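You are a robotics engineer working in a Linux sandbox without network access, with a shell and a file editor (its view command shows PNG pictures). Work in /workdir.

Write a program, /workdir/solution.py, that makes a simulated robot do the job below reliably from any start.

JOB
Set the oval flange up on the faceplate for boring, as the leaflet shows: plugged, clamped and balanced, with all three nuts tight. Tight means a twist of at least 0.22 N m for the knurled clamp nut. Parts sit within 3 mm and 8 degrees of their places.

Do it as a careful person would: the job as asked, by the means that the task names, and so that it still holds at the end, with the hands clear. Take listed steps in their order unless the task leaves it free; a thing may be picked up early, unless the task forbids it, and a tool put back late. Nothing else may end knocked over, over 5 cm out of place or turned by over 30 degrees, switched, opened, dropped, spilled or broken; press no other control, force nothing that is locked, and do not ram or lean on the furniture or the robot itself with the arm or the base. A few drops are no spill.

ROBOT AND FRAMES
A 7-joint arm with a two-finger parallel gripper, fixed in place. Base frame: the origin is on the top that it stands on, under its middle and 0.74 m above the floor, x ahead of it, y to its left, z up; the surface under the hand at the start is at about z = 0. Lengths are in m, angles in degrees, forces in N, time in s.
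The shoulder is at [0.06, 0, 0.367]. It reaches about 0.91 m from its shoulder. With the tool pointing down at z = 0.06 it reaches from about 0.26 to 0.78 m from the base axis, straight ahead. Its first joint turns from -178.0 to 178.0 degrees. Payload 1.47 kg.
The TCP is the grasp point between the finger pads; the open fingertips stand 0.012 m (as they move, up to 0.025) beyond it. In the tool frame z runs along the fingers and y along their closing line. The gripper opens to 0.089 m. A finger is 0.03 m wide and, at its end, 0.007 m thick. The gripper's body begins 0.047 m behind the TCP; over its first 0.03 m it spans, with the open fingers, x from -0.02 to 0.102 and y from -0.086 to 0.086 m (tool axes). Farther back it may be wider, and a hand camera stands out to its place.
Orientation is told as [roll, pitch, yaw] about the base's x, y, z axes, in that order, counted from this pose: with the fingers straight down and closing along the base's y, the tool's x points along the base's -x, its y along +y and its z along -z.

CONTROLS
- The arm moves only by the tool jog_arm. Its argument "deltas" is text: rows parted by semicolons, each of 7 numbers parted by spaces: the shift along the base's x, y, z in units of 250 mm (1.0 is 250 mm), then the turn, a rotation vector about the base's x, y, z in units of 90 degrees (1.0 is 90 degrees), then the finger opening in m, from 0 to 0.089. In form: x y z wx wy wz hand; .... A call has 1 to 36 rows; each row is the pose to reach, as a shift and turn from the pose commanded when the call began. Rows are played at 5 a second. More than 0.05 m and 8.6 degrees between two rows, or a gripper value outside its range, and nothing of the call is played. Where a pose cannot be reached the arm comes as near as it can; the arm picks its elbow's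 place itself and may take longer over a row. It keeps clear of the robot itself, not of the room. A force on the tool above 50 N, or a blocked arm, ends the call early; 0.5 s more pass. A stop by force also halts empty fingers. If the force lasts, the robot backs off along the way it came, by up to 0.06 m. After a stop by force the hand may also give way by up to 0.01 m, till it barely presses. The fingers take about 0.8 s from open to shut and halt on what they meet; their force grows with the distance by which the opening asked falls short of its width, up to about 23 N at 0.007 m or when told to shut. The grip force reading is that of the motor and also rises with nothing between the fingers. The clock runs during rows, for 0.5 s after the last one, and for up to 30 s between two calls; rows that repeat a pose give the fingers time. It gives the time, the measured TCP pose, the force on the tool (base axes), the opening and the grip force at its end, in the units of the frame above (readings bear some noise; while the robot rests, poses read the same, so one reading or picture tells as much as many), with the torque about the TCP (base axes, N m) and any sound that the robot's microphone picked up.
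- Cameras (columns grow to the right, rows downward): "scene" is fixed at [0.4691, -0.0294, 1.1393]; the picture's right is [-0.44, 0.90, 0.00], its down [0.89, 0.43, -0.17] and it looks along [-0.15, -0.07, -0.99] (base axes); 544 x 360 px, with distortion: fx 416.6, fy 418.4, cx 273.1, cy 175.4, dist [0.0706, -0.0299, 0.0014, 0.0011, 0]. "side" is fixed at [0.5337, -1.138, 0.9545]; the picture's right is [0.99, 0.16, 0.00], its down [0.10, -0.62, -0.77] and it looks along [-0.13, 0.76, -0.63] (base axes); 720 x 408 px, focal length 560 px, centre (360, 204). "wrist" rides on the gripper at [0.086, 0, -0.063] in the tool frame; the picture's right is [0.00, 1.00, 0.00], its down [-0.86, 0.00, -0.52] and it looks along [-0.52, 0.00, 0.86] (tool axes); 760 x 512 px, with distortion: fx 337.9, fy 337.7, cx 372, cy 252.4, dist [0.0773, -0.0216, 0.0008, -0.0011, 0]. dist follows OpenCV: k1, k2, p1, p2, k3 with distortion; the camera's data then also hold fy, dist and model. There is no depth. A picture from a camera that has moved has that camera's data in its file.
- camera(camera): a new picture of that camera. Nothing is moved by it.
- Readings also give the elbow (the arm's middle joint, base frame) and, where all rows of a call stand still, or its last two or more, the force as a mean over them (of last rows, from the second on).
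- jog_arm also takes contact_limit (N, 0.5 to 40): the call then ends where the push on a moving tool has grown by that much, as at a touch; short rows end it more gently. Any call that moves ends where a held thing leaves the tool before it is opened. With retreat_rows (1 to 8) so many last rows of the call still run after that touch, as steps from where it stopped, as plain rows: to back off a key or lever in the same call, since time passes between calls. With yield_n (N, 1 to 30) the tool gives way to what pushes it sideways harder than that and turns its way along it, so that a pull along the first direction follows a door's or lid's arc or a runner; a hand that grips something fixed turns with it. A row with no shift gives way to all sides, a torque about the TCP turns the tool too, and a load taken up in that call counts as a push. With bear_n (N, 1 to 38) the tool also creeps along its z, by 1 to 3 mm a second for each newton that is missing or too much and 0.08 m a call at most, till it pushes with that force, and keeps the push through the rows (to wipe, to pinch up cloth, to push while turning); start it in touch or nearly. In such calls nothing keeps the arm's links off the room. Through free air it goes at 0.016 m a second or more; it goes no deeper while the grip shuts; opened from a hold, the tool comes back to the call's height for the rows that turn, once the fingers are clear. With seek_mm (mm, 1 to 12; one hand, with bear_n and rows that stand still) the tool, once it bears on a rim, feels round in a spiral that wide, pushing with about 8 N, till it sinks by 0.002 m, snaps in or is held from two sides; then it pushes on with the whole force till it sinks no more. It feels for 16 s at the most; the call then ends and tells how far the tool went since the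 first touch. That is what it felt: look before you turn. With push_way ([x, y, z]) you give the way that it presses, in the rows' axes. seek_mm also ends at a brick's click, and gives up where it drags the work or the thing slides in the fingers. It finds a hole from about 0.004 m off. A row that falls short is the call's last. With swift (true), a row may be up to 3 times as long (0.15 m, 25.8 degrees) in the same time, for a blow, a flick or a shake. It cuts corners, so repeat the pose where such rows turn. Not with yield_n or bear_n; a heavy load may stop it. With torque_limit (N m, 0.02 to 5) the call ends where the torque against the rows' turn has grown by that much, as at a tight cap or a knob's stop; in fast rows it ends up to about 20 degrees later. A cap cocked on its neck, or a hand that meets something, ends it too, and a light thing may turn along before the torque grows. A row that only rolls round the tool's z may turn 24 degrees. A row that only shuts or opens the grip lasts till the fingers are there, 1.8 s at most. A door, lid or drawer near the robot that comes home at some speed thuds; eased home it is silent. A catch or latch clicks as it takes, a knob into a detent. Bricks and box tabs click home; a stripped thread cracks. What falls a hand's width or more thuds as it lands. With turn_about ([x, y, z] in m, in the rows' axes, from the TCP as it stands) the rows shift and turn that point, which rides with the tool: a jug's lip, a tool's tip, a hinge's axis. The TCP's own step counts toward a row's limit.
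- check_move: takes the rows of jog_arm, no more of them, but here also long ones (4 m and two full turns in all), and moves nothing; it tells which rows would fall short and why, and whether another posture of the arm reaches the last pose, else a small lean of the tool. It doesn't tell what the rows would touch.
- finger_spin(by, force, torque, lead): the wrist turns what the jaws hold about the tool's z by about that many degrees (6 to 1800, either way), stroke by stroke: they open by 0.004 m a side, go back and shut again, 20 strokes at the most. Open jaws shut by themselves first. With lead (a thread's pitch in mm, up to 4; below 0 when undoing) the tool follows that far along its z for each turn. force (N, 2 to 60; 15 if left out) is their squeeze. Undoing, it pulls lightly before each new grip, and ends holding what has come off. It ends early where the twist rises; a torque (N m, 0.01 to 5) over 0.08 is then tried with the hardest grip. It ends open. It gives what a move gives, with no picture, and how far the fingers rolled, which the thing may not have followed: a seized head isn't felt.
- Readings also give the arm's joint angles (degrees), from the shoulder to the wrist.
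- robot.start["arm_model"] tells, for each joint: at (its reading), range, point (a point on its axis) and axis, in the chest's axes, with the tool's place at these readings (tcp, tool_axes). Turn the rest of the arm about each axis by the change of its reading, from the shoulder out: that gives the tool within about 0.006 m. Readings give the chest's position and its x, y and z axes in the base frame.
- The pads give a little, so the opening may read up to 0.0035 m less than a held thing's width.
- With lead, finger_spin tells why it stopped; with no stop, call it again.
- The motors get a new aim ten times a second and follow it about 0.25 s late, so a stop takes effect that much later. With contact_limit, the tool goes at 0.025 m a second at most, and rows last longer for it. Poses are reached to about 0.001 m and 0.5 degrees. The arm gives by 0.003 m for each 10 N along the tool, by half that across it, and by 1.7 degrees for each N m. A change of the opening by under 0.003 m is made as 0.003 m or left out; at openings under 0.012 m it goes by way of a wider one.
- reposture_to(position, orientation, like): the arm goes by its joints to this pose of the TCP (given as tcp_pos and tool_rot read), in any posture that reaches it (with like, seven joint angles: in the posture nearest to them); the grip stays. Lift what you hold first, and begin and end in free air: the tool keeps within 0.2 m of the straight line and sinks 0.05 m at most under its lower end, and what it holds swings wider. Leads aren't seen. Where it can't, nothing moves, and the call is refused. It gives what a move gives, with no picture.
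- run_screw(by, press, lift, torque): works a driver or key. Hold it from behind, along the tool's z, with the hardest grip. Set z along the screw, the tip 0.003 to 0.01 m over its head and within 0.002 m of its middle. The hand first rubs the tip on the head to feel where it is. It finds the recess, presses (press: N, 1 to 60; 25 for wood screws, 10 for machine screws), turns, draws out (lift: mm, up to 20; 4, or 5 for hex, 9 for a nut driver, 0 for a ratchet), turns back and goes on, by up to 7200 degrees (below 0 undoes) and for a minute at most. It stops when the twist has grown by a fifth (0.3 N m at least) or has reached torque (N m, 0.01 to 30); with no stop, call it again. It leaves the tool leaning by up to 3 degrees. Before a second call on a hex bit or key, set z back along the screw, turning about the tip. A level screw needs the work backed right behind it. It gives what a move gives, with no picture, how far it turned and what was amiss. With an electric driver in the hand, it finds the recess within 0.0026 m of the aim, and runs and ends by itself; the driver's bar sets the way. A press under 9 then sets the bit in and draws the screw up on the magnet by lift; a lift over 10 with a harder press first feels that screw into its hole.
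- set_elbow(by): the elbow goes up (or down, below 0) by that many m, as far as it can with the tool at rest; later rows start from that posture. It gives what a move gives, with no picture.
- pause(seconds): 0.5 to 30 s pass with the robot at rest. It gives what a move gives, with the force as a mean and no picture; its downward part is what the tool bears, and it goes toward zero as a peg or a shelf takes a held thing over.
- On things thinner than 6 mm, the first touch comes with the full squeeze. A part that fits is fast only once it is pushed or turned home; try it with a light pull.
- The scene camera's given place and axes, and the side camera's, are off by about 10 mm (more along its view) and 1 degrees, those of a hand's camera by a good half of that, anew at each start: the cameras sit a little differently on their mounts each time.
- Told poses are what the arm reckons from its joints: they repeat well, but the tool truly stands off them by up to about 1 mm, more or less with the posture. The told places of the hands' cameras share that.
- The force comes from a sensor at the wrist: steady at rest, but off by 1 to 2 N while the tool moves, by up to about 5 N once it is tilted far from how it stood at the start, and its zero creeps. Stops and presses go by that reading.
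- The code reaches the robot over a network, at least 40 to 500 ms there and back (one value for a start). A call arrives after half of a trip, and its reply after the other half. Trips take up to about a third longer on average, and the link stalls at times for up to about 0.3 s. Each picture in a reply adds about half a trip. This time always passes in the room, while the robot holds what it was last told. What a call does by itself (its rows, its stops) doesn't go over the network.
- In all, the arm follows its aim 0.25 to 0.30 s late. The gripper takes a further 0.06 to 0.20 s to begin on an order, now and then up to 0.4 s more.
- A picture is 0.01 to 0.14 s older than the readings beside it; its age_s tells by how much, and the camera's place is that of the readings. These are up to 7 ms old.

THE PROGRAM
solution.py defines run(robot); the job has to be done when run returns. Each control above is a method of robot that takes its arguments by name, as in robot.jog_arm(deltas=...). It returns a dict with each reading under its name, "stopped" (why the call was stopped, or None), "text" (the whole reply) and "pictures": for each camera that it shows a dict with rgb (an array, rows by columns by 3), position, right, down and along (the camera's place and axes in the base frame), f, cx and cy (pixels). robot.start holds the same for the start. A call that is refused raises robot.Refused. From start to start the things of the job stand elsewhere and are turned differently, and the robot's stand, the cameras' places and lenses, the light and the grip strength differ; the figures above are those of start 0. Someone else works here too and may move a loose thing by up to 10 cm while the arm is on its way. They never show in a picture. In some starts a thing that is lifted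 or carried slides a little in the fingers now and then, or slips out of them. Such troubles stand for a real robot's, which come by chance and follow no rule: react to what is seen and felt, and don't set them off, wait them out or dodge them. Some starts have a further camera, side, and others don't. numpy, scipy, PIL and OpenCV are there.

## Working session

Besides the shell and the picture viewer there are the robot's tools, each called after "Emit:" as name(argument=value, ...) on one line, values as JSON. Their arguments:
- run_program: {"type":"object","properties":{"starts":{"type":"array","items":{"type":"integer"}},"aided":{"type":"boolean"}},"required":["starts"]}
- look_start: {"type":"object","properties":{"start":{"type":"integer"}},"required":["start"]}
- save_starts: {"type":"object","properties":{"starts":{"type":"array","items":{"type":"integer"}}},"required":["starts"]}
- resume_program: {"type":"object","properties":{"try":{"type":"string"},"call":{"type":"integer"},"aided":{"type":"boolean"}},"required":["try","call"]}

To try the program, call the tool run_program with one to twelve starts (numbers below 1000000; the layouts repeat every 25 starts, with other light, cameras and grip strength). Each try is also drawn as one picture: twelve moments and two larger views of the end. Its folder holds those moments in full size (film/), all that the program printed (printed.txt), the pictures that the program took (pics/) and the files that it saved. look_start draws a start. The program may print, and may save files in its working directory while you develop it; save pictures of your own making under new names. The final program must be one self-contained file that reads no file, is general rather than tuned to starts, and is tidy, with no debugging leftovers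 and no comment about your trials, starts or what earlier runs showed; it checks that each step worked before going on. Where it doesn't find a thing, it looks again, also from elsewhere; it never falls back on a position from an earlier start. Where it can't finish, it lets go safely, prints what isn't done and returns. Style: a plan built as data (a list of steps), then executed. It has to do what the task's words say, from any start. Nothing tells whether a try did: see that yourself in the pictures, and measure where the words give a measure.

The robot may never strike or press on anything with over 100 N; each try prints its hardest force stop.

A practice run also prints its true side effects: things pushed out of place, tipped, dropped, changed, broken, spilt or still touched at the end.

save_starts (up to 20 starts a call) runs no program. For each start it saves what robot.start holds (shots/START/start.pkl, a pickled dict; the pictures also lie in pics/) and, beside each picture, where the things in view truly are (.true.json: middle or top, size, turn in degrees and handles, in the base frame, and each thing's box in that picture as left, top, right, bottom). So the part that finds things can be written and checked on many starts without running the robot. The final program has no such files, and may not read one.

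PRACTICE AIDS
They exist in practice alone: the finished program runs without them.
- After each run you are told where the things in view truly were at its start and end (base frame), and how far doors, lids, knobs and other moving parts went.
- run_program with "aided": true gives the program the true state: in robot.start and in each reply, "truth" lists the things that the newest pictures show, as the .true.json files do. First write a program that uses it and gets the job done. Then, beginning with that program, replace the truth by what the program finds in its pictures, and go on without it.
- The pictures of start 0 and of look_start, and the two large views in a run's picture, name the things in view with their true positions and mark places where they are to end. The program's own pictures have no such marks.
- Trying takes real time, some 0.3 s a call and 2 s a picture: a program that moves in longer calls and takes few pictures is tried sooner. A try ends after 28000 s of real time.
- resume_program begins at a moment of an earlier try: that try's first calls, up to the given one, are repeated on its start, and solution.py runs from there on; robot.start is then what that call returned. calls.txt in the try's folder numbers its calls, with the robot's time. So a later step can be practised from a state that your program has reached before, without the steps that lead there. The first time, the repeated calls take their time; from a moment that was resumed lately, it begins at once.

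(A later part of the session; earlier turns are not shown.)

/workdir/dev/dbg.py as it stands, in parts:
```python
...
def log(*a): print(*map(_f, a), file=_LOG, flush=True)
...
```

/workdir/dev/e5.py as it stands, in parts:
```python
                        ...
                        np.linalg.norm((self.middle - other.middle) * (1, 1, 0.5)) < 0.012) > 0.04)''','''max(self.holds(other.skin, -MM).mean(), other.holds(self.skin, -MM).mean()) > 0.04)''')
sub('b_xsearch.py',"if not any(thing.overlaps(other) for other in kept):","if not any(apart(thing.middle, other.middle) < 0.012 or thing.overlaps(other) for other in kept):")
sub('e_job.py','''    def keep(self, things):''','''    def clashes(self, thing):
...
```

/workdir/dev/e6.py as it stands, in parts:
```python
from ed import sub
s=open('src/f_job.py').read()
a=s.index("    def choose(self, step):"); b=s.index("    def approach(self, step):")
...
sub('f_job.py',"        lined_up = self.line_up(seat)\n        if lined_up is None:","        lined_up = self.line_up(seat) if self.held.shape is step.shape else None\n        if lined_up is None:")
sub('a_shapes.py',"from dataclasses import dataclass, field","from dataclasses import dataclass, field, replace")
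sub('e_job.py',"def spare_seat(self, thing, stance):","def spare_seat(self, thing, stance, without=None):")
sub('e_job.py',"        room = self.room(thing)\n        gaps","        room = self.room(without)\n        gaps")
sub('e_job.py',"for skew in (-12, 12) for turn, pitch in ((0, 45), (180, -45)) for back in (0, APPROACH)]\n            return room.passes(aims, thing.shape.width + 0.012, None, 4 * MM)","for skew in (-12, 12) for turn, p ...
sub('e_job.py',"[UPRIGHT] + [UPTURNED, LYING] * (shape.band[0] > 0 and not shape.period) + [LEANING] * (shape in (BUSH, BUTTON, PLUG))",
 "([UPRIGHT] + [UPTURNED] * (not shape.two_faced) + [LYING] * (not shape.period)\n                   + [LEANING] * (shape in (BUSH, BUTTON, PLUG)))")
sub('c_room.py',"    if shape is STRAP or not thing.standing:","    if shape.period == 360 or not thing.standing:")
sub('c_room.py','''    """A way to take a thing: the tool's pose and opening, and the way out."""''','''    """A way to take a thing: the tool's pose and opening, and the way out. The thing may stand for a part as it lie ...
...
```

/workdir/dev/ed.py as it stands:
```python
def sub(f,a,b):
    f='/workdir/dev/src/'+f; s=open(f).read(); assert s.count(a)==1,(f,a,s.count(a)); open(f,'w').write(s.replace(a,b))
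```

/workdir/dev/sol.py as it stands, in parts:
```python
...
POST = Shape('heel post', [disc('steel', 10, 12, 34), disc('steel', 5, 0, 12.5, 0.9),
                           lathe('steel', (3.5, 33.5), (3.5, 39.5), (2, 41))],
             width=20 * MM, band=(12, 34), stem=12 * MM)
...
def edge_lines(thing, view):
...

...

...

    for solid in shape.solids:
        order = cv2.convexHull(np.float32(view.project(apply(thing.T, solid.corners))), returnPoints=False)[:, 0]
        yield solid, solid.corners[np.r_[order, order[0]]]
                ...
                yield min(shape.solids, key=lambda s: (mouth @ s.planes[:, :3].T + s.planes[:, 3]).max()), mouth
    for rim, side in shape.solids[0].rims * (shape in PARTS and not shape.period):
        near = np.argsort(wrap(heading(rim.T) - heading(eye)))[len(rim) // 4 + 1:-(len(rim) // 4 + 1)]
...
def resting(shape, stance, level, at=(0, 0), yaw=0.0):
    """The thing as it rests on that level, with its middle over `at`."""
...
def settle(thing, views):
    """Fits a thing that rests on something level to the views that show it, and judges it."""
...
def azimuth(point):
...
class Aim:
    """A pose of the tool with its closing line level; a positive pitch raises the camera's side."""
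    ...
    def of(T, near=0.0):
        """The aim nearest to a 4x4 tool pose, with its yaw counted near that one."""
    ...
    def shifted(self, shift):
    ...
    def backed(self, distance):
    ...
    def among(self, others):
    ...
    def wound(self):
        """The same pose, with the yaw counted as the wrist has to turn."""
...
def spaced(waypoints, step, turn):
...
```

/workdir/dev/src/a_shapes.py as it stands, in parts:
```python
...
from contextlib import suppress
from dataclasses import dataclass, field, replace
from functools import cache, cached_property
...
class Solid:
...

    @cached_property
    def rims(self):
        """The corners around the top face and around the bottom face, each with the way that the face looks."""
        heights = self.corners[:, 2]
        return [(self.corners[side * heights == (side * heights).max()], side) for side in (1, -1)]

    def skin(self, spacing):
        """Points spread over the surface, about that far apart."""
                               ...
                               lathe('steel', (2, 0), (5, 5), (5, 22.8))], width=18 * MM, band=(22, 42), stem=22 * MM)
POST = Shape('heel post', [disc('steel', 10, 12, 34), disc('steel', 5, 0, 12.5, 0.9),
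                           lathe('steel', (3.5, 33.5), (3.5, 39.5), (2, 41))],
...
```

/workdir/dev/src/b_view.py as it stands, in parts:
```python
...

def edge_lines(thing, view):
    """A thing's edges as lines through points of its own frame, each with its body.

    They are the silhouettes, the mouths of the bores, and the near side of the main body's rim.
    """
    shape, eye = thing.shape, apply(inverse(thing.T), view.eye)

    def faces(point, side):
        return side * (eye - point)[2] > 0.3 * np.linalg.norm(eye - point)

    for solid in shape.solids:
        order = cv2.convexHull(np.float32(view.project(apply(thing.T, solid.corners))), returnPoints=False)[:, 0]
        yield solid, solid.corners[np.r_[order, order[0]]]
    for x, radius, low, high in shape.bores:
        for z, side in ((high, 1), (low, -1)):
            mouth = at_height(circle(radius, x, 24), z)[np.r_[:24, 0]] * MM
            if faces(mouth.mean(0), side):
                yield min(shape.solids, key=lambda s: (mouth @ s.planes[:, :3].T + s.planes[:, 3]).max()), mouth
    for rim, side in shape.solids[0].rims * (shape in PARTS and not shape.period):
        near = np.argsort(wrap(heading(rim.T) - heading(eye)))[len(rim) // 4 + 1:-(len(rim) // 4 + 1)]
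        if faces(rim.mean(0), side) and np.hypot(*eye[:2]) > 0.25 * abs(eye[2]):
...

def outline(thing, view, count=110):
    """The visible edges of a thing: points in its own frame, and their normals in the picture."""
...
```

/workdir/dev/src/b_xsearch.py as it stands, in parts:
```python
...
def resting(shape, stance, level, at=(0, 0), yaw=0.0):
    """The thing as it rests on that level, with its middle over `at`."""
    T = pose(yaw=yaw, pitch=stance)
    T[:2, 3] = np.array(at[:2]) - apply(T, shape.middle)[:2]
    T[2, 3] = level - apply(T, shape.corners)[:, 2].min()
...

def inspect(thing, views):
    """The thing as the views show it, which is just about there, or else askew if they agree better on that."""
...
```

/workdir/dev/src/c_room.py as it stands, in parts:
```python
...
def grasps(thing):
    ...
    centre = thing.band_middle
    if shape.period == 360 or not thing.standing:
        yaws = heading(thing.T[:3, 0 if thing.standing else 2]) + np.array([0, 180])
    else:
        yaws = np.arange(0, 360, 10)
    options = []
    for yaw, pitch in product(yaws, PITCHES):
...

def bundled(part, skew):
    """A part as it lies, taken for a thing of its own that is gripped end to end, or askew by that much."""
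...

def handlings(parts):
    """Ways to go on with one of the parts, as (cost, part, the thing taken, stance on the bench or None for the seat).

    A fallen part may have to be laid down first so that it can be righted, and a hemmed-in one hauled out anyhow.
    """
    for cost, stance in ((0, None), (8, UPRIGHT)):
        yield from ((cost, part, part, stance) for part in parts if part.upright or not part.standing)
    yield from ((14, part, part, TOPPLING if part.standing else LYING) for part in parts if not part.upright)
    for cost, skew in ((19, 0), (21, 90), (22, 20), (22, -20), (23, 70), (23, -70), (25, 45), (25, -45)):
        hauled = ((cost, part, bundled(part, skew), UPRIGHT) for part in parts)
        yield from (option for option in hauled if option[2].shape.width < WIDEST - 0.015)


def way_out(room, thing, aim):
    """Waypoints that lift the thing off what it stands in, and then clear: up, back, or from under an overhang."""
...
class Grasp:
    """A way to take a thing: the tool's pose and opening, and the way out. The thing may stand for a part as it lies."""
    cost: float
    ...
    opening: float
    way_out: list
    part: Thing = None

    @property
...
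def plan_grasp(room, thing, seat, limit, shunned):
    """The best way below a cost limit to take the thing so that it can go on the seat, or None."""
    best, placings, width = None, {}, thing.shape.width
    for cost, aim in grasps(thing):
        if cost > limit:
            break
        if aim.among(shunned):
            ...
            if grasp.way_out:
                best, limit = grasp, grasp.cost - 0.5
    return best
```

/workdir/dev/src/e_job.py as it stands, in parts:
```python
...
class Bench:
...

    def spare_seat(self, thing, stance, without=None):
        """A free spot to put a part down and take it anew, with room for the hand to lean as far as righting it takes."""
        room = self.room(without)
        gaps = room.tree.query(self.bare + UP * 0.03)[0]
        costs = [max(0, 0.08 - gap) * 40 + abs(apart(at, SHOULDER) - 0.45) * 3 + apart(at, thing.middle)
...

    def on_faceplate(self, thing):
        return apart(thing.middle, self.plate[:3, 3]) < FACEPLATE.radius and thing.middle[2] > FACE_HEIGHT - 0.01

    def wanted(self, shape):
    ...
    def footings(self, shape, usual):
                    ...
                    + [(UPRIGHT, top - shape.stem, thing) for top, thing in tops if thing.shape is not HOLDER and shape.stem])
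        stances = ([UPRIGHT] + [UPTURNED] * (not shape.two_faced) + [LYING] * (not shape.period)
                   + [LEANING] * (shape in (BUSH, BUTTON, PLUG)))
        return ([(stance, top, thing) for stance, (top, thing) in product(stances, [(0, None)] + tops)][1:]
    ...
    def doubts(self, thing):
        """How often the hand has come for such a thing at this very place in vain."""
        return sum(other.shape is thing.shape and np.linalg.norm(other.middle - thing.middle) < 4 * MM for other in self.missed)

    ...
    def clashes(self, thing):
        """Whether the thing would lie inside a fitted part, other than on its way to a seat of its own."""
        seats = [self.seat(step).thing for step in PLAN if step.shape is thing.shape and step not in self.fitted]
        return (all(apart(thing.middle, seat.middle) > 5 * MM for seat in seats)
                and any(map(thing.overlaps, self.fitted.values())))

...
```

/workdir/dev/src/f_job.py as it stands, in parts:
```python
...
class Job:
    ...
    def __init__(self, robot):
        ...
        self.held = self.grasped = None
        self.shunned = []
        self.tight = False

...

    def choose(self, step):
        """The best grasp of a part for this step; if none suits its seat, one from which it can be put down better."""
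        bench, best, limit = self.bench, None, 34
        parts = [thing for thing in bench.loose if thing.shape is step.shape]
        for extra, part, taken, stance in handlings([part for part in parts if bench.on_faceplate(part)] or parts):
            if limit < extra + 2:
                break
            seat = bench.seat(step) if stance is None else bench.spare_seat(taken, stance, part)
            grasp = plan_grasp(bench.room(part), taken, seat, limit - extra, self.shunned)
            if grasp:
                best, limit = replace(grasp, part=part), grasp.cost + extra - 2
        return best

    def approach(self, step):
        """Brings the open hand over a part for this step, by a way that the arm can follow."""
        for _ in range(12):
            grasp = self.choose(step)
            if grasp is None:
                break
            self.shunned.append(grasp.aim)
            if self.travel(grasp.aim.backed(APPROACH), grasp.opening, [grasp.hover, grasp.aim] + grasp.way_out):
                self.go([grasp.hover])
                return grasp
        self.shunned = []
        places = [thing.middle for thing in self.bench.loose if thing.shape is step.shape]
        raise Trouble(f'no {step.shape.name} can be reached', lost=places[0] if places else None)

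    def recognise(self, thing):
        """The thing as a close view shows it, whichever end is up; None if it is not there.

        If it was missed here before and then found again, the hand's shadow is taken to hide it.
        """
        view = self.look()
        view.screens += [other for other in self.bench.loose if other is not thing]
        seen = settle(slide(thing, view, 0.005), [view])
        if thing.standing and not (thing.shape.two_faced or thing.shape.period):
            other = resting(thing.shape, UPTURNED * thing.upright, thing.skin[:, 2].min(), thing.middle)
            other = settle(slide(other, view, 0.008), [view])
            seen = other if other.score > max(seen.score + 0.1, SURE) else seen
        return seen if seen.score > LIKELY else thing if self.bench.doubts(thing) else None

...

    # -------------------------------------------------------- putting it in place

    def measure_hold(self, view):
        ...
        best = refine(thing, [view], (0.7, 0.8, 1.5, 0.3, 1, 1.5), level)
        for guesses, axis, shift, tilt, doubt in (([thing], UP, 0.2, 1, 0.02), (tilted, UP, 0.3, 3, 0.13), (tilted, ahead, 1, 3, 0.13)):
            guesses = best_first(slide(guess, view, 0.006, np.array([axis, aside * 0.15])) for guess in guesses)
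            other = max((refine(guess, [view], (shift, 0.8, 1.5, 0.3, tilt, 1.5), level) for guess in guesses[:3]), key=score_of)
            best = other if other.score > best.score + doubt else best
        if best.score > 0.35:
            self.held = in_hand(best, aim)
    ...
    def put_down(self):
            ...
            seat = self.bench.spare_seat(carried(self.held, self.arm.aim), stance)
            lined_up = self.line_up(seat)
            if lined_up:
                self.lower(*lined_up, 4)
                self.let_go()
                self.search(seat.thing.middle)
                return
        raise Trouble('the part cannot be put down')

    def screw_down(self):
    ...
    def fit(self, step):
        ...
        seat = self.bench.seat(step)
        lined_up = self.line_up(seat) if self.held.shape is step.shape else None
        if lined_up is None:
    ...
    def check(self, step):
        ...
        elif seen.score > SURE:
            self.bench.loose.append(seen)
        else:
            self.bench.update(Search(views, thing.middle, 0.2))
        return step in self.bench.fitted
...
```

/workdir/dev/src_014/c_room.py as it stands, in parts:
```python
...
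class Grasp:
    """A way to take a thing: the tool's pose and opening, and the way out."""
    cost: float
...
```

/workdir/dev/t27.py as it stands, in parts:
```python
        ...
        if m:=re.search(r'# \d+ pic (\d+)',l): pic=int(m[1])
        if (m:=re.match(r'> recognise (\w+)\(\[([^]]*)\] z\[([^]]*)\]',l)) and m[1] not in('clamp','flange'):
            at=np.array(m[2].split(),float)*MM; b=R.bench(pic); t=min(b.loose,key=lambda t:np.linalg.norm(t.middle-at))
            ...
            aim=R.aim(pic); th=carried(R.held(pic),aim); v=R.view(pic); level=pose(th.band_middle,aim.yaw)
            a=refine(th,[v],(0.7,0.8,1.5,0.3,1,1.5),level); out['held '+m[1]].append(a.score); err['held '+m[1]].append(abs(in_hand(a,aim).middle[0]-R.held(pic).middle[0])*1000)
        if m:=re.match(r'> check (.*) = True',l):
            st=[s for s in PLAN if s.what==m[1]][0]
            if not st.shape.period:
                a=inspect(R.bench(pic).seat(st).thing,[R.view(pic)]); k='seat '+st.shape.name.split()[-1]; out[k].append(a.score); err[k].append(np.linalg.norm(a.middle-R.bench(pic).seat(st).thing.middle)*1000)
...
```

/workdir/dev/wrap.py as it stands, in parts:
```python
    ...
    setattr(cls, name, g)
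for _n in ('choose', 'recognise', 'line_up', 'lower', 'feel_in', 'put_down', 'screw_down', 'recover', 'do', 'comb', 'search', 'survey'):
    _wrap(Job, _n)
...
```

View /workdir/pics/m2.png

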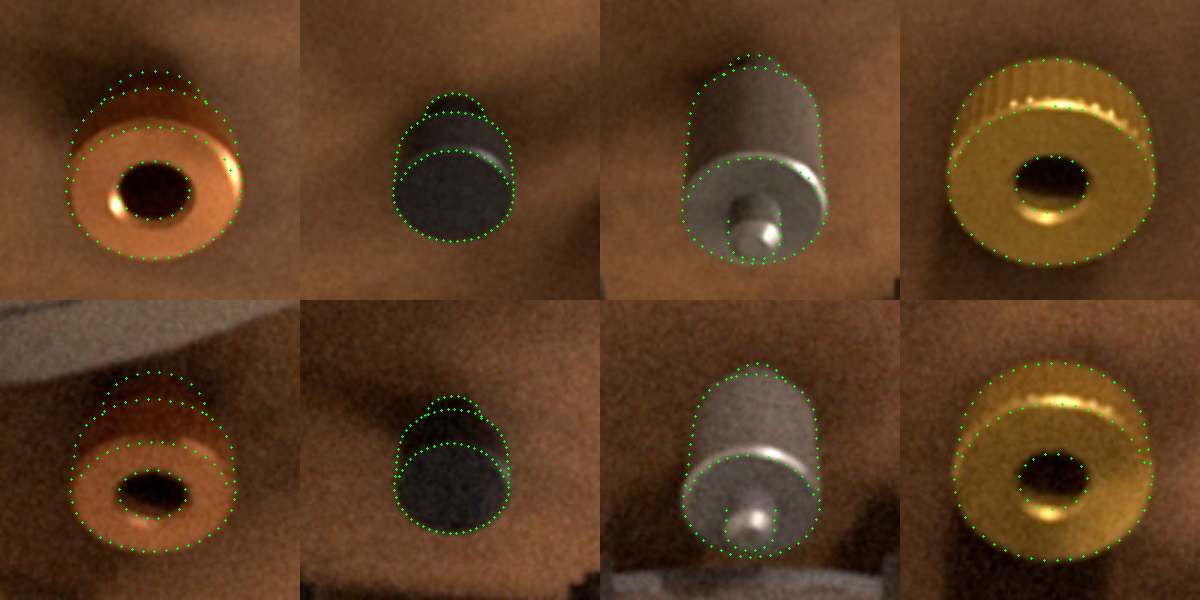

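```bash
cd /workdir/dev; python3 - <<'E'
from ed import sub
sub('a_shapes.py','''        """The corners around the top face and around the bottom face, each with the way that the face looks."""
        heights = self.corners[:, 2]
        return [(self.corners[side * heights == (side * heights).max()], side) for side in (1, -1)]''','''        """The upper and the lower rim of a turned body, each with the way that its face looks."""
        radii = np.hypot(*self.corners[:, :2].T)
        wall = self.corners[radii > 0.99 * radii.max()]
        return [(wall[side * wall[:, 2] == (side * wall[:, 2]).max()], side) for side in (1, -1)]''')
E
./build.sh dbg.py wrap.py;  python3 t27.py sol > o2.txt 2>&1; paste o1.txt o2.txt | expand -t 52
```

```text
bush 17 [0.71 0.76 0.8 ] d [0.43 0.7 ]              bush 17 [0.68 0.75 0.82] d [0.47 0.72]
button 45 [0.58 0.68 0.73] d [0.35 0.83]            button 45 [0.52 0.63 0.71] d [0.38 0.81]
held bush 16 [0.68 0.72 0.75] d [0.28 0.43]         held bush 16 [0.58 0.64 0.68] d [0.28 0.4 ]
held button 44 [0.   0.33 0.6 ] d [0.15 0.32]       held button 44 [-0.08  0.25  0.46] d [0.11 0.29]
held nut 33 [0.31 0.72 0.77] d [0.12 0.37]          held nut 33 [0.33 0.59 0.64] d [0.12 0.33]
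held plug 16 [0.63 0.73 0.77] d [0.18 0.6 ]         held plug 16 [0.52 0.59 0.64] d [0.16 0.55]
held post 19 [0.08 0.28 0.58] d [0.11 0.36]         held post 19 [0.03 0.23 0.49] d [0.14 0.44]
held washer 18 [0.54 0.58 0.62] d [0.17 0.33]       held washer 18 [0.46 0.54 0.55] d [0.14 0.32]
held weight 13 [0.55 0.81 0.85] d [0.15 0.52]       held weight 13 [0.49 0.78 0.82] d [0.15 0.46]
nut 21 [0.85 0.89 0.92] d [0.45 0.95]               nut 21 [0.76 0.82 0.85] d [0.53 0.96]
plug 25 [0.66 0.74 0.78] d [0.41 1.26]              plug 25 [0.6  0.68 0.75] d [0.41 1.25]
post 22 [0.43 0.64 0.69] d [0.45 0.97]              post 22 [0.52 0.65 0.71] d [0.45 0.58]
seat bush 16 [0.84 0.88 0.9 ] d [0.47 0.69]         seat bush 16 [0.85 0.88 0.91] d [0.5  0.69]
seat button 16 [0.66 0.71 0.74] d [0.44 0.67]       seat button 16 [0.54 0.65 0.67] d [0.46 0.62]
seat nut 14 [0.87 0.88 0.89] d [0.79 0.98]          seat nut 14 [0.85 0.86 0.86] d [0.78 0.96]
seat plug 15 [0.86 0.94 0.96] d [0.6  1.05]         seat plug 15 [0.79 0.84 0.86] d [0.55 0.94]
seat post 14 [0.62 0.73 0.77] d [0.48 0.75]         seat post 14 [0.62 0.73 0.8 ] d [0.55 0.75]
seat washer 17 [0.69 0.72 0.78] d [0.77 1.11]       seat washer 17 [0.6  0.76 0.8 ] d [0.55 0.97]
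seat weight 12 [0.72 0.78 0.9 ] d [0.87 1.  ]       seat weight 12 [0.7  0.78 0.88] d [0.87 1.03]
washer 21 [0.76 0.79 0.87] d [0.38 0.95]            washer 21 [0.74 0.79 0.87] d [0.48 0.92]
weight 18 [0.9  0.92 0.94] d [0.48 0.86]            weight 18 [0.82 0.87 0.89] d [0.45 0.84]
```

```bash
cd /workdir/dev; sed 's/shape.solids\[0\].rims \* (shape in PARTS and not shape.period)/shape.solids[0].rims * (shape is POST)/; s/^    for solid in shape.solids:\n        order/XX/' sol.py > sol_a.py; python3 - <<'E'
s=open('sol_a.py').read()
b=s.replace("    for solid in shape.solids:\n        order","    for solid in shape.solids[:2]if shape is POST else shape.solids:\n        order")
open('sol_b.py','w').write(b)
open('sol_c.py','w').write(b.replace(".rims * (shape is POST)",".rims * 0"))
E
sed -e "s/m\[1\] not in('clamp','flange')/m[1]=='post'/g; s/if not st.shape.period:/if st.shape is POST:/" t27.py > t28.py; cat >> t28.py <<'E'
R=Run('015_start106'); t=resting(POST,0,0,(0.2885,0.0055)); print([round(settle(t,[R.view(k)]).score,2) for k in range(92,102)])
E
for v in sol_015 sol_a sol_b sol_c; do echo $v; python3 t28.py $v; done
```

```text
sol_015
held post 19 [0.08 0.28 0.58] d [0.11 0.36]
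post 22 [0.43 0.64 0.69] d [0.45 0.97]
seat post 14 [0.62 0.73 0.77] d [0.48 0.75]
[0.41, 0.64, 0.48, 0.61, 0.58, 0.54, 0.59, 0.49, 0.55, 0.6]
sol_a
held post 19 [0.03 0.23 0.49] d [0.14 0.44]
post 22 [0.52 0.65 0.71] d [0.45 0.58]
seat post 14 [0.62 0.73 0.8 ] d [0.55 0.75]
[0.49, 0.7, 0.57, 0.69, 0.63, 0.6, 0.66, 0.55, 0.62, 0.67]
sol_b
held post 19 [0.05 0.22 0.39] d [0.09 0.26]
post 22 [0.55 0.64 0.74] d [0.44 0.83]
seat post 14 [0.69 0.79 0.85] d [0.59 0.77]
[0.53, 0.78, 0.62, 0.69, 0.68, 0.64, 0.68, 0.58, 0.66, 0.71]
sol_c
held post 19 [0.08 0.27 0.53] d [0.13 0.38]
post 22 [0.46 0.63 0.72] d [0.44 1.08]
seat post 14 [0.67 0.79 0.83] d [0.53 0.77]
[0.44, 0.74, 0.54, 0.6, 0.62, 0.57, 0.62, 0.5, 0.59, 0.65]
```

```bash
cd /workdir/dev; sed -i 's/a=refine(th,\[v\],(0.7,0.8,1.5,0.3,1,1.5),level);/a=refine(slide(th,v,0.012,np.array([UP,level[:3,1]*.07])),[v],(0.5,0.8,1.5,0.3,1,1.5),level);/' t28.py; for c in 0.3 1.0; do sed "s/disc('steel', 10, 12, 34)/disc('steel', 10, 12, 34, $c)/" sol_a.py > sol_d${c/./}.py; done; for v in sol_015 sol_a sol_d03 sol_d10; do echo $v; python3 t28.py $v; done
```

```text
sol_015
held post 19 [0.23 0.46 0.58] d [0.09 1.01]
post 22 [0.43 0.64 0.69] d [0.45 0.97]
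seat post 14 [0.62 0.73 0.77] d [0.48 0.75]
[0.41, 0.64, 0.48, 0.61, 0.58, 0.54, 0.59, 0.49, 0.55, 0.6]
sol_a
held post 19 [0.12 0.4  0.48] d [0.07 2.6 ]
post 22 [0.52 0.65 0.71] d [0.45 0.58]
seat post 14 [0.62 0.73 0.8 ] d [0.55 0.75]
[0.49, 0.7, 0.57, 0.69, 0.63, 0.6, 0.66, 0.55, 0.62, 0.67]
sol_d03
held post 19 [0.15 0.43 0.51] d [0.06 1.82]
post 22 [0.54 0.65 0.71] d [0.45 0.6 ]
seat post 14 [0.63 0.72 0.8 ] d [0.52 0.76]
[0.5, 0.7, 0.57, 0.69, 0.63, 0.6, 0.65, 0.56, 0.62, 0.67]
sol_d10
held post 19 [0.15 0.35 0.45] d [0.04 1.37]
post 22 [0.5  0.58 0.68] d [0.47 0.84]
seat post 14 [0.63 0.73 0.79] d [0.48 0.68]
[0.47, 0.7, 0.57, 0.69, 0.62, 0.59, 0.64, 0.55, 0.6, 0.67]
```

```bash
cd /workdir/dev; rm sol_a.py sol_b.py sol_c.py sol_d*.py; python3 - <<'E'
from ed import sub
s=open('src/a_shapes.py').read()
i=s.index('    @cached_property\n    def rims'); j=s.index('    def skin(self, spacing)')
open('src/a_shapes.py','w').write(s[:i]+s[j:])
s=open('src/b_view.py').read()
i=s.index('def edge_lines('); j=s.index('def outline(')
s=s[:i]+'''def edge_lines(thing, view):
    """A thing's edges as lines through points of its own frame, each with its body.

    They are the silhouettes and the mouths of the bores; a post, whose sides mirror the bench, adds its near rim.
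    """
    shape, eye = thing.shape, apply(inverse(thing.T), view.eye)
    for solid in shape.solids:
        order = cv2.convexHull(np.float32(view.project(apply(thing.T, solid.corners))), returnPoints=False)[:, 0]
        yield solid, solid.corners[np.r_[order, order[0]]]
    for x, radius, low, high in shape.bores:
        for z, side in ((high, 1), (low, -1)):
            ray = eye - np.array([x, 0, z]) * MM
            if side * ray[2] > 0.3 * np.linalg.norm(ray):
                mouth = at_height(circle(radius, x, 24), z)[np.r_[:24, 0]] * MM
                yield min(shape.solids, key=lambda s: (mouth @ s.planes[:, :3].T + s.planes[:, 3]).max()), mouth
    if shape is POST and 14 < heading((eye[2] - 34 * MM, np.hypot(*eye[:2]))) < 42:
        yield shape.solids[0], MM * np.array([10 * towards(heading(eye) + a) + 33.5 * UP for a in range(-80, 81, 10)])


'''+s[j:]
open('src/b_view.py','w').write(s)

# ---- search
sub('b_xsearch.py','''    """The thing as it rests on that level, with its middle over `at`."""
    T = pose(yaw=yaw, pitch=stance)
    T[:2, 3] = np.array(at[:2]) - apply(T, shape.middle)[:2]''','''    """The thing as it rests on that level, with its heart over `at`; a long part lies on its side."""
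    T = pose(yaw=yaw, pitch=stance) @ pose(yaw=90 * bool(shape.period))
    T[:2, 3] = np.array(at[:2]) - apply(T, shape.heart)[:2]''')
sub('b_xsearch.py','''def inspect(thing, views):''','''def either_way_up(thing, view):
    """A round part that stands, with the end up that the view shows.

    An upturned part shows nearly all the edges of an upright one, but not the reverse.
    """
    guesses = (resting(thing.shape, stance, thing.skin[:, 2].min(), thing.middle) for stance in (UPRIGHT, UPTURNED))
    upright, upturned = (settle(slide(guess, view, 0.007), [view]) for guess in guesses)
    return upturned if upturned.score > max(upright.score - 0.12, LIKELY) else upright


def inspect(thing, views):''')

# ---- room
s=open('src/c_room.py').read()
i=s.index('def bundled('); j=s.index('def way_out(')
s=s[:i]+'''def handlings(parts):
    """Ways to go on with one of the parts, as (cost, part, stance on the bench or None for the seat).

    A fallen part may have to be laid down first so that it can be righted.
    """
    for cost, stance in ((0, None), (8, UPRIGHT)):
        yield from ((cost, part, stance) for part in parts if part.upright or not part.standing)
    yield from ((14, part, TOPPLING if part.standing else LYING) for part in parts if not part.upright)


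'''+s[j:]
s=s.rstrip()+'''


def plan_push(room, thing, shunned):
    """A stroke of the shut fingers that sweeps the thing into the open or tips it over, as its two ends; or None."""
    crowded, skin, options = Room(room.things + [thing], room.planes[1:]), thing.skin, []
    on_edge = not thing.standing and thing.shape.height < 2 * thing.shape.radius
    for turn in range(0, 360, 20):
        way = towards(turn)
        gaps = [room.tree.query(skin[::4] + s * way + 3 * MM * UP)[0].min() for s in (0.012, 0.025, 0.04)]
        gain = 100 * np.minimum(gaps, 0.025).sum() + 4 * on_edge * abs(way @ thing.T[:3, 2])
        for depth, side, pitch in product((4 * MM, 9 * MM), (90, 270, 0, 180), (0, 25, -25, 45)):
            edge = apply(Aim(np.zeros(3), turn + side, pitch).T, (-0.015 * np.sign(pitch), 0, tip_reach(0)))
            aim = Aim(np.r_[thing.middle[:2], skin[:, 2].max() - depth] - edge, turn + side, pitch).wound()
            options.append((aim.cost - gain + 100 * depth, aim, way))
    for cost, aim, way in sorted(options, key=lambda option: option[0]):
        starts = (aim.shifted(-s * way) for s in np.arange(0.008, 0.07, 0.004))
        start = next((start for start in starts if crowded.clearance(start, 0) > 3 * MM), None)
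        if cost < np.inf and start and not start.among(shunned):
            end = aim.shifted(0.02 * way)
            if (crowded.passes(spaced([start, start.backed(APPROACH)], 0.02, 10), 0, None, 2 * MM)
                    and room.passes(spaced([start, end, end.backed(0.06)], 0.01, 10), 0, None, MM)):
                return start, end
    return None


'''
open('src/c_room.py','w').write(s)
sub('c_room.py','''    """A way to take a thing: the tool's pose and opening, and the way out. The thing may stand for a part as it lies."""''','''    """A way to take a thing: the tool's pose and opening, and the way out."""''')
sub('c_room.py','''    way_out: list
    part: Thing = None
''','''    way_out: list
''')
sub('c_room.py','''    best, placings, width = None, {}, thing.shape.width
    for cost, aim in grasps(thing):
        if cost > limit:
            break''','''    best, placings, width, dead_ends = None, {}, thing.shape.width, 0
    for cost, aim in grasps(thing):
        if cost > limit or dead_ends > 20:
            break''')
sub('c_room.py','''                best, limit = grasp, grasp.cost - 0.5
''','''                best, limit = grasp, grasp.cost - 0.5
            else:
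                dead_ends += 1
''')

# ---- bench
sub('e_job.py','''        stances = ([UPRIGHT] + [UPTURNED] * (not shape.two_faced) + [LYING] * (not shape.period)
                   + [LEANING] * (shape in (BUSH, BUTTON, PLUG)))''','''        stances = [UPRIGHT, LYING] + [UPTURNED] * (not shape.two_faced) + [LEANING] * (shape in (BUSH, BUTTON, PLUG))''')
sub('e_job.py','''np.linalg.norm(other.middle - thing.middle) < 4 * MM for other in self.missed)''','''np.linalg.norm(other.middle - thing.middle) < 8 * MM for other in self.missed)''')
sub('e_job.py','''        """Whether the thing would lie inside a fitted part, other than on its way to a seat of its own."""''','''        """Whether the thing would lie inside a fitted part or on its twin, other than on its way to a seat."""''')
sub('e_job.py','''                and any(map(thing.overlaps, self.fitted.values())))''','''                and any(thing.overlaps(other) or other.shape is thing.shape and apart(thing.middle, other.middle) < 0.02
                        for other in self.fitted.values()))''')

# ---- job
s=open('src/f_job.py').read()
i=s.index('    def choose('); j=s.index('    # -------------------------------------------------------- putting it in place')
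s=s[:i]+'''    def choose(self, step):
        """The best grasp of a part for this step; if none suits its seat, one from which it can be put down better."""
        bench, best, limit = self.bench, None, 34
        for extra, part, stance in handlings(bench.stock(step.shape)):
            if limit < extra + 2:
                break
            seat = bench.seat(step) if stance is None else bench.spare_seat(part, stance)
            grasp = plan_grasp(bench.room(part), part, seat, limit - extra, self.shunned)
            if grasp:
                best, limit = grasp, grasp.cost + extra - 2
        return best

    def approach(self, step):
        """Brings the open hand over a part for this step, by a way that the arm can follow."""
        for _ in range(12):
            grasp = self.choose(step)
            if grasp is None:
                break
            self.shunned.append(grasp.aim)
            if self.travel(grasp.aim.backed(APPROACH), grasp.opening, [grasp.hover, grasp.aim] + grasp.way_out):
                self.go([grasp.hover])
                return grasp
        self.shunned = []
        part = self.bench.stock(step.shape)[0]
        self.push(part)
        raise Trouble(f'the {step.shape.name} cannot be gripped as it lies', lost=part.middle)

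    def push(self, part):
        """Pushes a part that cannot be gripped, so that it comes to rest in another way."""
        for _ in range(4):
            stroke = plan_push(self.bench.room(part), part, self.strokes)
            if stroke is None:
                return
            start, end = stroke
            self.strokes.append(start)
            if self.travel(start.backed(APPROACH), 0.0, stroke):
                if self.arm.follow([start.backed(0.03), start], contact_limit=5):
                    self.arm.follow([end], contact_limit=8)
                return

    def recognise(self, thing):
        """The thing as a close view shows it; None if it is not there.

        If it was missed here before and then found again, the hand's shadow is taken to hide it.
        """
        view = self.look()
        view.screens += [other for other in self.bench.loose if other is not thing]
        if thing.standing and not (thing.shape.two_faced or thing.shape.period):
            seen = either_way_up(thing, view)
        else:
            seen = settle(slide(thing, view, 0.005), [view])
        return seen if seen.score > LIKELY else thing if self.bench.doubts(thing) else None

    def miss(self, part, message):
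        """Notes that the hand has come for a part in vain, and stirs the part if that is not the first time."""
        self.bench.missed.append(part)
        if self.bench.doubts(part) > 1:
            self.back_off()
            self.push(part)
        return Trouble(message, lost=part.middle)

    def fetch(self, step):
        arm, bench, shape = self.arm, self.bench, step.shape
        grasp = self.approach(step)
        part, seen = grasp.thing, self.recognise(grasp.thing)
        bench.loose.remove(part)
        if seen is None:
            self.shunned.pop()
            raise self.miss(part, f'the {shape.name} is not where it was')
        if seen.upright != part.upright or apart(seen.middle, part.middle) > 4 * MM:
            bench.loose.append(seen)
            self.shunned.pop()
            raise Trouble(f'the {shape.name} does not lie as it seemed to')
        axis = 0 if seen.standing else 2
        turn = wrap(heading(seen.T[:3, axis]) - heading(part.T[:3, axis])) * bool(shape.period or axis)
        move = pose(seen.middle * (1, 1, 0), turn) @ pose(part.middle * (-1, -1, 0))
        aim, *way = (Aim.of(move @ aim.T, aim.yaw) for aim in [grasp.aim] + grasp.way_out)
        arm.follow([aim.backed(0.035), aim], contact_limit=5)
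        if np.linalg.norm(arm.aim.at - aim.at) < 2.5 * MM:
            arm.grip(0.0)
        if not arm.holds(shape) or arm.opening > 0:
            arm.grip(grasp.opening)
            raise self.miss(seen, f'the fingers missed the {shape.name}')
        self.held = self.grasped = in_hand(Thing(shape, move @ part.T), arm.aim)
        self.shunned, self.strokes = [], []
        self.go(way, step=0.02)

'''+s[j:]
open('src/f_job.py','w').write(s)
sub('f_job.py','''        self.shunned = []
        self.tight = False''','''        self.shunned, self.strokes = [], []
        self.tight = False''')
sub('e_job.py','''    def on_faceplate(self, thing):
        return apart(thing.middle, self.plate[:3, 3]) < FACEPLATE.radius and thing.middle[2] > FACE_HEIGHT - 0.01
''','''    def stock(self, shape):
        """The loose parts of a kind to choose from; those that have strayed onto the faceplate must go first."""
        parts = [thing for thing in self.loose if thing.shape is shape]
        return [thing for thing in parts if apart(thing.middle, self.plate[:3, 3]) < FACEPLATE.radius
                and thing.middle[2] > FACE_HEIGHT - 0.01] or parts
''')
sub('e_job.py','''    def spare_seat(self, thing, stance, without=None):''','''    def spare_seat(self, thing, stance):''')
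sub('e_job.py','''        room = self.room(without)
        gaps''','''        room = self.room(thing)
        gaps''')
sub('f_job.py','''        for guesses, axis, shift, tilt, doubt in (([thing], UP, 0.2, 1, 0.02), (tilted, UP, 0.3, 3, 0.13), (tilted, ahead, 1, 3, 0.13)):
            guesses = best_first(slide(guess, view, 0.006, np.array([axis, aside * 0.15])) for guess in guesses)
            other = max((refine(guess, [view], (shift, 0.8, 1.5, 0.3, tilt, 1.5), level) for guess in guesses[:3]), key=score_of)
            best = other if other.score > best.score + doubt else best
''','''        accounts = (([thing], UP, 0.006, 0.2, 1, 0.02, 0), ([thing], UP, 0.014, 0.2, 1, 0.1, 0),
                    (tilted, UP, 0.006, 0.3, 3, 0.13, 0.7), (tilted, ahead, 0.006, 1, 3, 0.13, 0.7))
        for guesses, axis, reach, shift, tilt, doubt, least in accounts:
            guesses = best_first(slide(guess, view, reach, np.array([axis, aside * MM / reach])) for guess in guesses)
            fits = [refine(guess, [view], (shift, 0.8, 1.5, 0.3, tilt, 1.5), level) for guess in guesses[:3]]
            other = max(fits, key=score_of)
            best = other if other.score > max(best.score + doubt, least) else best
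''')
sub('f_job.py','''            lined_up = self.line_up(seat)
            if lined_up:
                self.lower(*lined_up, 4)
                self.let_go()
                self.search(seat.thing.middle)
                return
        raise Trouble('the part cannot be put down')
''','''            spot, lined_up = seat.thing.middle * (1, 1, 0), self.line_up(seat)
            if lined_up:
                break
        else:
            lined_up = Aim(spot, azimuth(spot) + 180), 0
            if not self.travel(lined_up[0].shifted(UP * 0.1)):
                raise Trouble('the part cannot be put down')
        self.lower(*lined_up, 4)
        self.let_go()
        self.search(spot)
''')
sub('f_job.py','''        lined_up = self.line_up(seat) if self.held.shape is step.shape else None''','''        lined_up = self.line_up(seat)''')
sub('f_job.py','''            self.bench.loose.append(seen)
        else:
            self.bench.update(Search(views, thing.middle, 0.2))''','''            self.bench.keep([other for other in self.bench.loose if not other.ousts(seen)] + [seen])
        else:
            self.bench.update(Search(views, thing.middle, 0.2))''')
sub('a_shapes.py','from dataclasses import dataclass, field, replace','from dataclasses import dataclass, field')
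E
grep -n 'replace\|on_faceplate\|\.part\b' src/*.py | grep -v 'def part\|search.part'; sed -i "s/for _n in ('choose', /for _n in ('choose', 'push', /" wrap.py; ./build.sh dbg.py wrap.py; cat t15.py | head -50; cat t22.py
```

```text
from tr import *
import time,sys
SH={s.name:s for s in list(globals().values()) if isinstance(s,Shape)}
def bench(i):
    p,f,l,bare=pickle.load(open(f'bench{i}.pkl','rb')); B=Bench.__new__(Bench); B.plate=p; B.bare=bare[(abs(apply(inverse(p),bare)[:,:2])<BENCH_SIZE/2-0.11).all(1)]; B.fitted={}; B.missed=[]
    B.furniture=[Thing(SH[n],T) for n,T in f]; B.loose=[Thing(SH[n],T,s) for n,T,s in l if s>.5]; return B
def job(i):
    J=Job.__new__(Job); J.bench=bench(i); J.shunned=[]; J.held=None; return J
if __name__=='__main__':
  for i in map(int,sys.argv[1:]):
    J=job(i); B=J.bench; at=gaze(B.plate[:3,3],.25,azimuth(B.plate[:3,3])+300,0); out=[]; t0=time.time()
    for step in PLAN:
      for k in range(3):
        seat=B.seat(step); t1=time.time()
        g=J.choose(step)
        if g is None:
            L=[t for t in B.loose if t.shape is step.shape]
            out.append(f'{step.what} NONE{[t.middle.round(3) for t in L]}')
            if L: B.loose.remove(L[0])
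            break
        t=g.thing; r1=B.room().route(at,g.aim.backed(APPROACH),g.opening,None); B.loose.remove(t)
        held=in_hand(t,g.aim); c,a,d=placing(B.room(),seat,held,g.aim.yaw); spare=''
        if a is None:
            for stance in (UPRIGHT,LYING,TOPPLING):
                seat=B.spare_seat(t,stance); c,a,d=placing(B.room(),seat,held,g.aim.yaw)
                if a: break
            spare='>B'; th=carried(held,a); B.loose.append(resting(t.shape,stance,0,th.middle,heading(th.T[:3,1])-90 if stance==UPRIGHT else heading(th.T[:3,2])))
        r2=B.room().route(g.way_out[-1],a.shifted(seat.hover),t.shape.width,held); at=a.backed(.06)
        out.append('%s%s %.0f p%d%s%s%s'%(step.what.split()[-1][:3],spare,g.cost,g.aim.pitch,'' if r1 else ' R1!','' if r2 else ' R2!',' T%.0f'%(time.time()-t1) if time.time()-t1>3 else ''))
        if not spare: break
      B.fitted[step]=B.seat(step).thing
    print(i,'t%.0f'%(time.time()-t0),'|'.join(out),flush=True)
from t21 import *
rng=np.random.default_rng(0); ims=[]; N=0
for rep in range(150):
    k,stance=[(0,LEANING),(0,UPTURNED),(2,LEANING),(2,UPTURNED),(5,LEANING),(7,LYING),(16,LYING)][rep%7]
    i=int(rng.integers(12)); J=job(i); B=J.bench; step=PLAN[k]
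    for s in PLAN[:k]:
        B.fitted[s]=B.seat(s).thing; L=[t for t in B.loose if t.shape is s.shape]
        if L: B.loose.remove(L[0])
    old=[t for t in B.loose if t.shape is step.shape][0]; B.loose.remove(old)
    while 1:
        t=resting(step.shape,stance,0,old.middle[:2]+rng.normal(0,.04,2),rng.uniform(0,360))
        if B.room().gap(t)>0.001 and not any(t.overlaps(o) for o in B.fixed) and apart(t.middle,B.plate[:3,3])>0.11: break
    if anygrasp(B,t):
        for o in [o for o in B.loose if o.shape is step.shape]: B.loose.remove(o); B.furniture.append(o)
        B.loose.append(t); t0=time.time(); g=J.choose(step)
        print(rep,step.what,stance,g and ('c%.0f w%.0f p%d skew%.0f'%(g.cost,g.thing.shape.width*1000,g.aim.pitch,wrap(g.aim.yaw-90-heading(t.T[:3,2]),180))),'t%.0f'%(time.time()-t0),flush=True)
```

```bash
cd /workdir/dev; python3 - <<'E'
from ed import sub
sub('c_room.py','''    if shape.period == 360 or not thing.standing:
        yaws = heading(thing.T[:3, 0 if thing.standing else 2]) + np.array([0, 180])
    else:
        yaws = np.arange(0, 360, 10)
''','''    if shape.period and abs(thing.T[2, 2]) < 0.7:
        yaws = []
    elif shape is STRAP or not thing.standing:
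        yaws = heading(thing.T[:3, 0 if shape is STRAP else 2]) + np.array([0, 180])
    else:
        yaws = np.arange(0, 360, 10)
''')
sub('f_job.py','''        axis = 0 if seen.standing else 2
''','''        axis = 0 if seen.standing or shape.period else 2
''')
E
cat >> wrap.py <<'E'
_do = Job.choose
def _guard(self, step):
    if time.time() - self.robot.t0 > 4500 or time.process_time() > 900: raise GiveUp('WATCHDOG')
    return _do(self, step)
Job.choose = _guard
import signal
def _alarm(*a): raise GiveUp('WATCHDOG alarm')
try: signal.signal(signal.SIGALRM, _alarm); signal.alarm(5400)
except Exception as e: log('no alarm', e)
E
./build.sh dbg.py wrap.py; cat t21.py | head -20; cat > t29.py <<'E'
from t21 import *
import st
R=st.Run('015_start104'); b=R.bench(max(R.S)); t=b.loose[0]; t0=time.time()
def d(p,t): return p and 'from %s to %s yaw %.0f pitch %.0f'%((p[0].at-t.middle).round(3),(p[1].at-t.middle).round(3),p[0].yaw,p[0].pitch)
sh=[]
for _ in range(3): p=plan_push(b.room(t),t,sh); print(t.T[:3,2].round(2),d(p,t),round(time.time()-t0)); sh.append(p[0])
R=st.Run('015_start105'); ks=[k for k in R.S if 5<len(R.S[k]['fitted'])<11 and R.S[k]['held'] is None and R.view(k).sees(np.array([[.388,-.057,.01]]))[0] and apart(R.view(k).eye,(.388,-.057))<.2]; ks=ks[-3:]; b=R.bench(ks[0]); b.loose=[x for x in b.loose if x.shape is not STRAP]
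V=[R.view(k) for k in ks]; b.update(Search(V,np.array([.388,-.057,0]),.2)); t=[x for x in b.loose if x.shape is STRAP][0]; print(ks,t.middle,t.T[:3,2].round(2),t.score, d(plan_push(b.room(t),t,[]),t))
st.show([st.crop(v,[t],60,2) for v in V])
rng=np.random.default_rng(0)
for rep in range(150):
    k,stance=[(0,LEANING),(0,UPTURNED),(2,LEANING),(2,UPTURNED),(5,LEANING),(7,LYING),(16,LYING)][rep%7]
    i=int(rng.integers(12)); J=job(i); B=J.bench; step=PLAN[k]
    for s in PLAN[:k]:
        B.fitted[s]=B.seat(s).thing; L=[t for t in B.loose if t.shape is s.shape]
        if L: B.loose.remove(L[0])
    old=[t for t in B.loose if t.shape is step.shape][0]; B.loose.remove(old)
    while 1:
        t=resting(step.shape,stance,0,old.middle[:2]+rng.normal(0,.04,2),rng.uniform(0,360))
        if B.room().gap(t)>0.001 and not any(t.overlaps(o) for o in B.fixed) and apart(t.middle,B.plate[:3,3])>0.11: break
    for o in [o for o in B.loose if o.shape is step.shape]: B.loose.remove(o); B.furniture.append(o)
    B.loose.append(t); t0=time.time(); g=J.choose(step); t1=time.time()
    if not g: print(rep,step.what,stance,'r%.0f'%(apart(t.middle,B.plate[:3,3])*1000),d(plan_push(B.room(t),t,[]),t),'t%.0f %.0f'%(t1-t0,time.time()-t1),flush=True)
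E
timeout 560 python3 t29.py
```

```text
from t19 import *
import st
# how often can a fallen part be grasped at all (any grasp with way out)?
def anygrasp(B,t):
    room=B.room(t); n=[0,0,0]
    for cost,aim in grasps(t):
        if cost>14: break
        w=t.shape.width
        if room.clearance(aim,w+0.006)<0.7*MM: continue
        n[0]+=1
        if not(room.passes([aim],w,None,0.7*MM) and room.passes(spaced([aim,aim.backed(APPROACH)],0.02,10),w+0.006,None,0.7*MM)): continue
        n[1]+=1
        if way_out(room,t,aim): return None
    return n
def top(B,t):
    im=np.full((300,300,3),255,np.uint8)
    for o in B.fixed+B.loose+[t]:
        for s in o.shape.solids:
            p=(apply(o.T,s.corners)-t.middle)[:,:2]*(1500,-1500)+150
            cv2.polylines(im,[cv2.convexHull(p.astype(np.int32))],True,(255,0,0) if o is t else (0,0,0),1)
[ 0.8  -0.26 -0.54] from [0.02 0.01 0.03] to [-0.02 -0.01  0.03] yaw 110 pitch 0 2
[ 0.8  -0.26 -0.54] from [0.01 0.   0.04] to [-0.02  0.    0.04] yaw 180 pitch -25 2
[ 0.8  -0.26 -0.54] from [0.01 0.   0.04] to [-0.02 -0.01  0.04] yaw 200 pitch -25 2
[262, 263, 265] [ 0.39 -0.06  0.01] [-0.01  1.    0.02] 0.8746892563863015 from [ 0.01 -0.03  0.03] to [-0.    0.02  0.03] yaw 100 pitch 0
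4 centre plug 72 r147 from [-0.01  0.01  0.04] to [ 0.01 -0.01  0.04] yaw 120 pitch -25 t1 1
8 centre bush 180 r328 from [-0.03  0.01  0.03] to [ 0.02 -0.01  0.03] yaw 340 pitch 0 t2 0
17 first rest button 180 r162 from [ 0.02 -0.01  0.03] to [-0.02  0.01  0.03] yaw 160 pitch 0 t2 0
22 centre bush 180 r127 from [-0.03  0.04  0.03] to [ 0.01 -0.02  0.03] yaw 120 pitch 0 t1 1
23 first rest button 72 r227 None t1 7
29 centre bush 180 r134 from [0.   0.02 0.04] to [-0.   -0.02  0.04] yaw 80 pitch 25 t2 1
35 centre bush 72 r137 from [-0.01  0.01  0.04] to [ 0.01 -0.01  0.04] yaw 140 pitch -25 t1 0
38 first rest button 180 r203 from [-0.02  0.01  0.03] to [ 0.01 -0.01  0.03] yaw 140 pitch 0 t3 0
45 first rest button 180 r113 None t2 6
59 first rest button 180 r123 None t1 6
63 centre bush 72 r121 None t1 7
65 first rest button 72 r272 from [-0.01  0.    0.03] to [0.02 0.   0.03] yaw 270 pitch 0 t1 1
72 first rest button 72 r186 None t0 8
73 first rest button 180 r433 None t4 6
74 centre plug 72 r353 from [ 0.02 -0.04  0.04] to [-0.01  0.02  0.04] yaw 300 pitch 0 t2 0
77 centre bush 72 r138 from [ 0.   -0.    0.04] to [-0.01  0.02  0.04] yaw 120 pitch -25 t1 0
86 first rest button 72 r332 None t1 8
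94 first rest button 180 r350 from [ 0.01 -0.01  0.04] to [-0.02  0.01  0.04] yaw 230 pitch -25 t1 0
98 centre bush 72 r193 from [ 0.01 -0.01  0.04] to [-0.02  0.01  0.04] yaw 160 pitch 25 t1 0
101 first rest button 180 r385 from [ 0.01 -0.01  0.04] to [-0.02  0.01  0.04] yaw 230 pitch -25 t1 0
106 centre bush 180 r511 from [-0.01 -0.03  0.03] to [0.   0.02 0.03] yaw 260 pitch 0 t2 0
108 first rest button 180 r144 from [ 0.01 -0.01  0.03] to [-0.02  0.01  0.03] yaw 250 pitch 0 t2 0
120 centre bush 180 r471 from [ 0.   -0.02  0.03] to [-0.    0.02  0.03] yaw 190 pitch 0 t1 0
121 first rest button 72 r174 from [ 0.02 -0.01  0.03] to [-0.02  0.01  0.03] yaw 160 pitch 0 t0 1
122 first rest button 180 r153 from [ 0.05 -0.02  0.03] to [-0.02  0.01  0.03] yaw 160 pitch 0 t1 0
131 first heel post 90 r130 from [-0.01 -0.06  0.03] to [0.   0.02 0.03] yaw 170 pitch 0 t1 1
137 centre plug 72 r349 from [-0.03 -0.01  0.04] to [0.02 0.   0.04] yaw 290 pitch -25 t1 0
141 centre bush 180 r488 from [ 0.   -0.02  0.03] to [-0.    0.02  0.03] yaw 190 pitch 0 t1 0
144 centre plug 72 r121 None t0 6
148 centre bush 180 r466 from [ 0.   -0.02  0.03] to [-0.    0.02  0.03] yaw 190 pitch 0 t2 0
```

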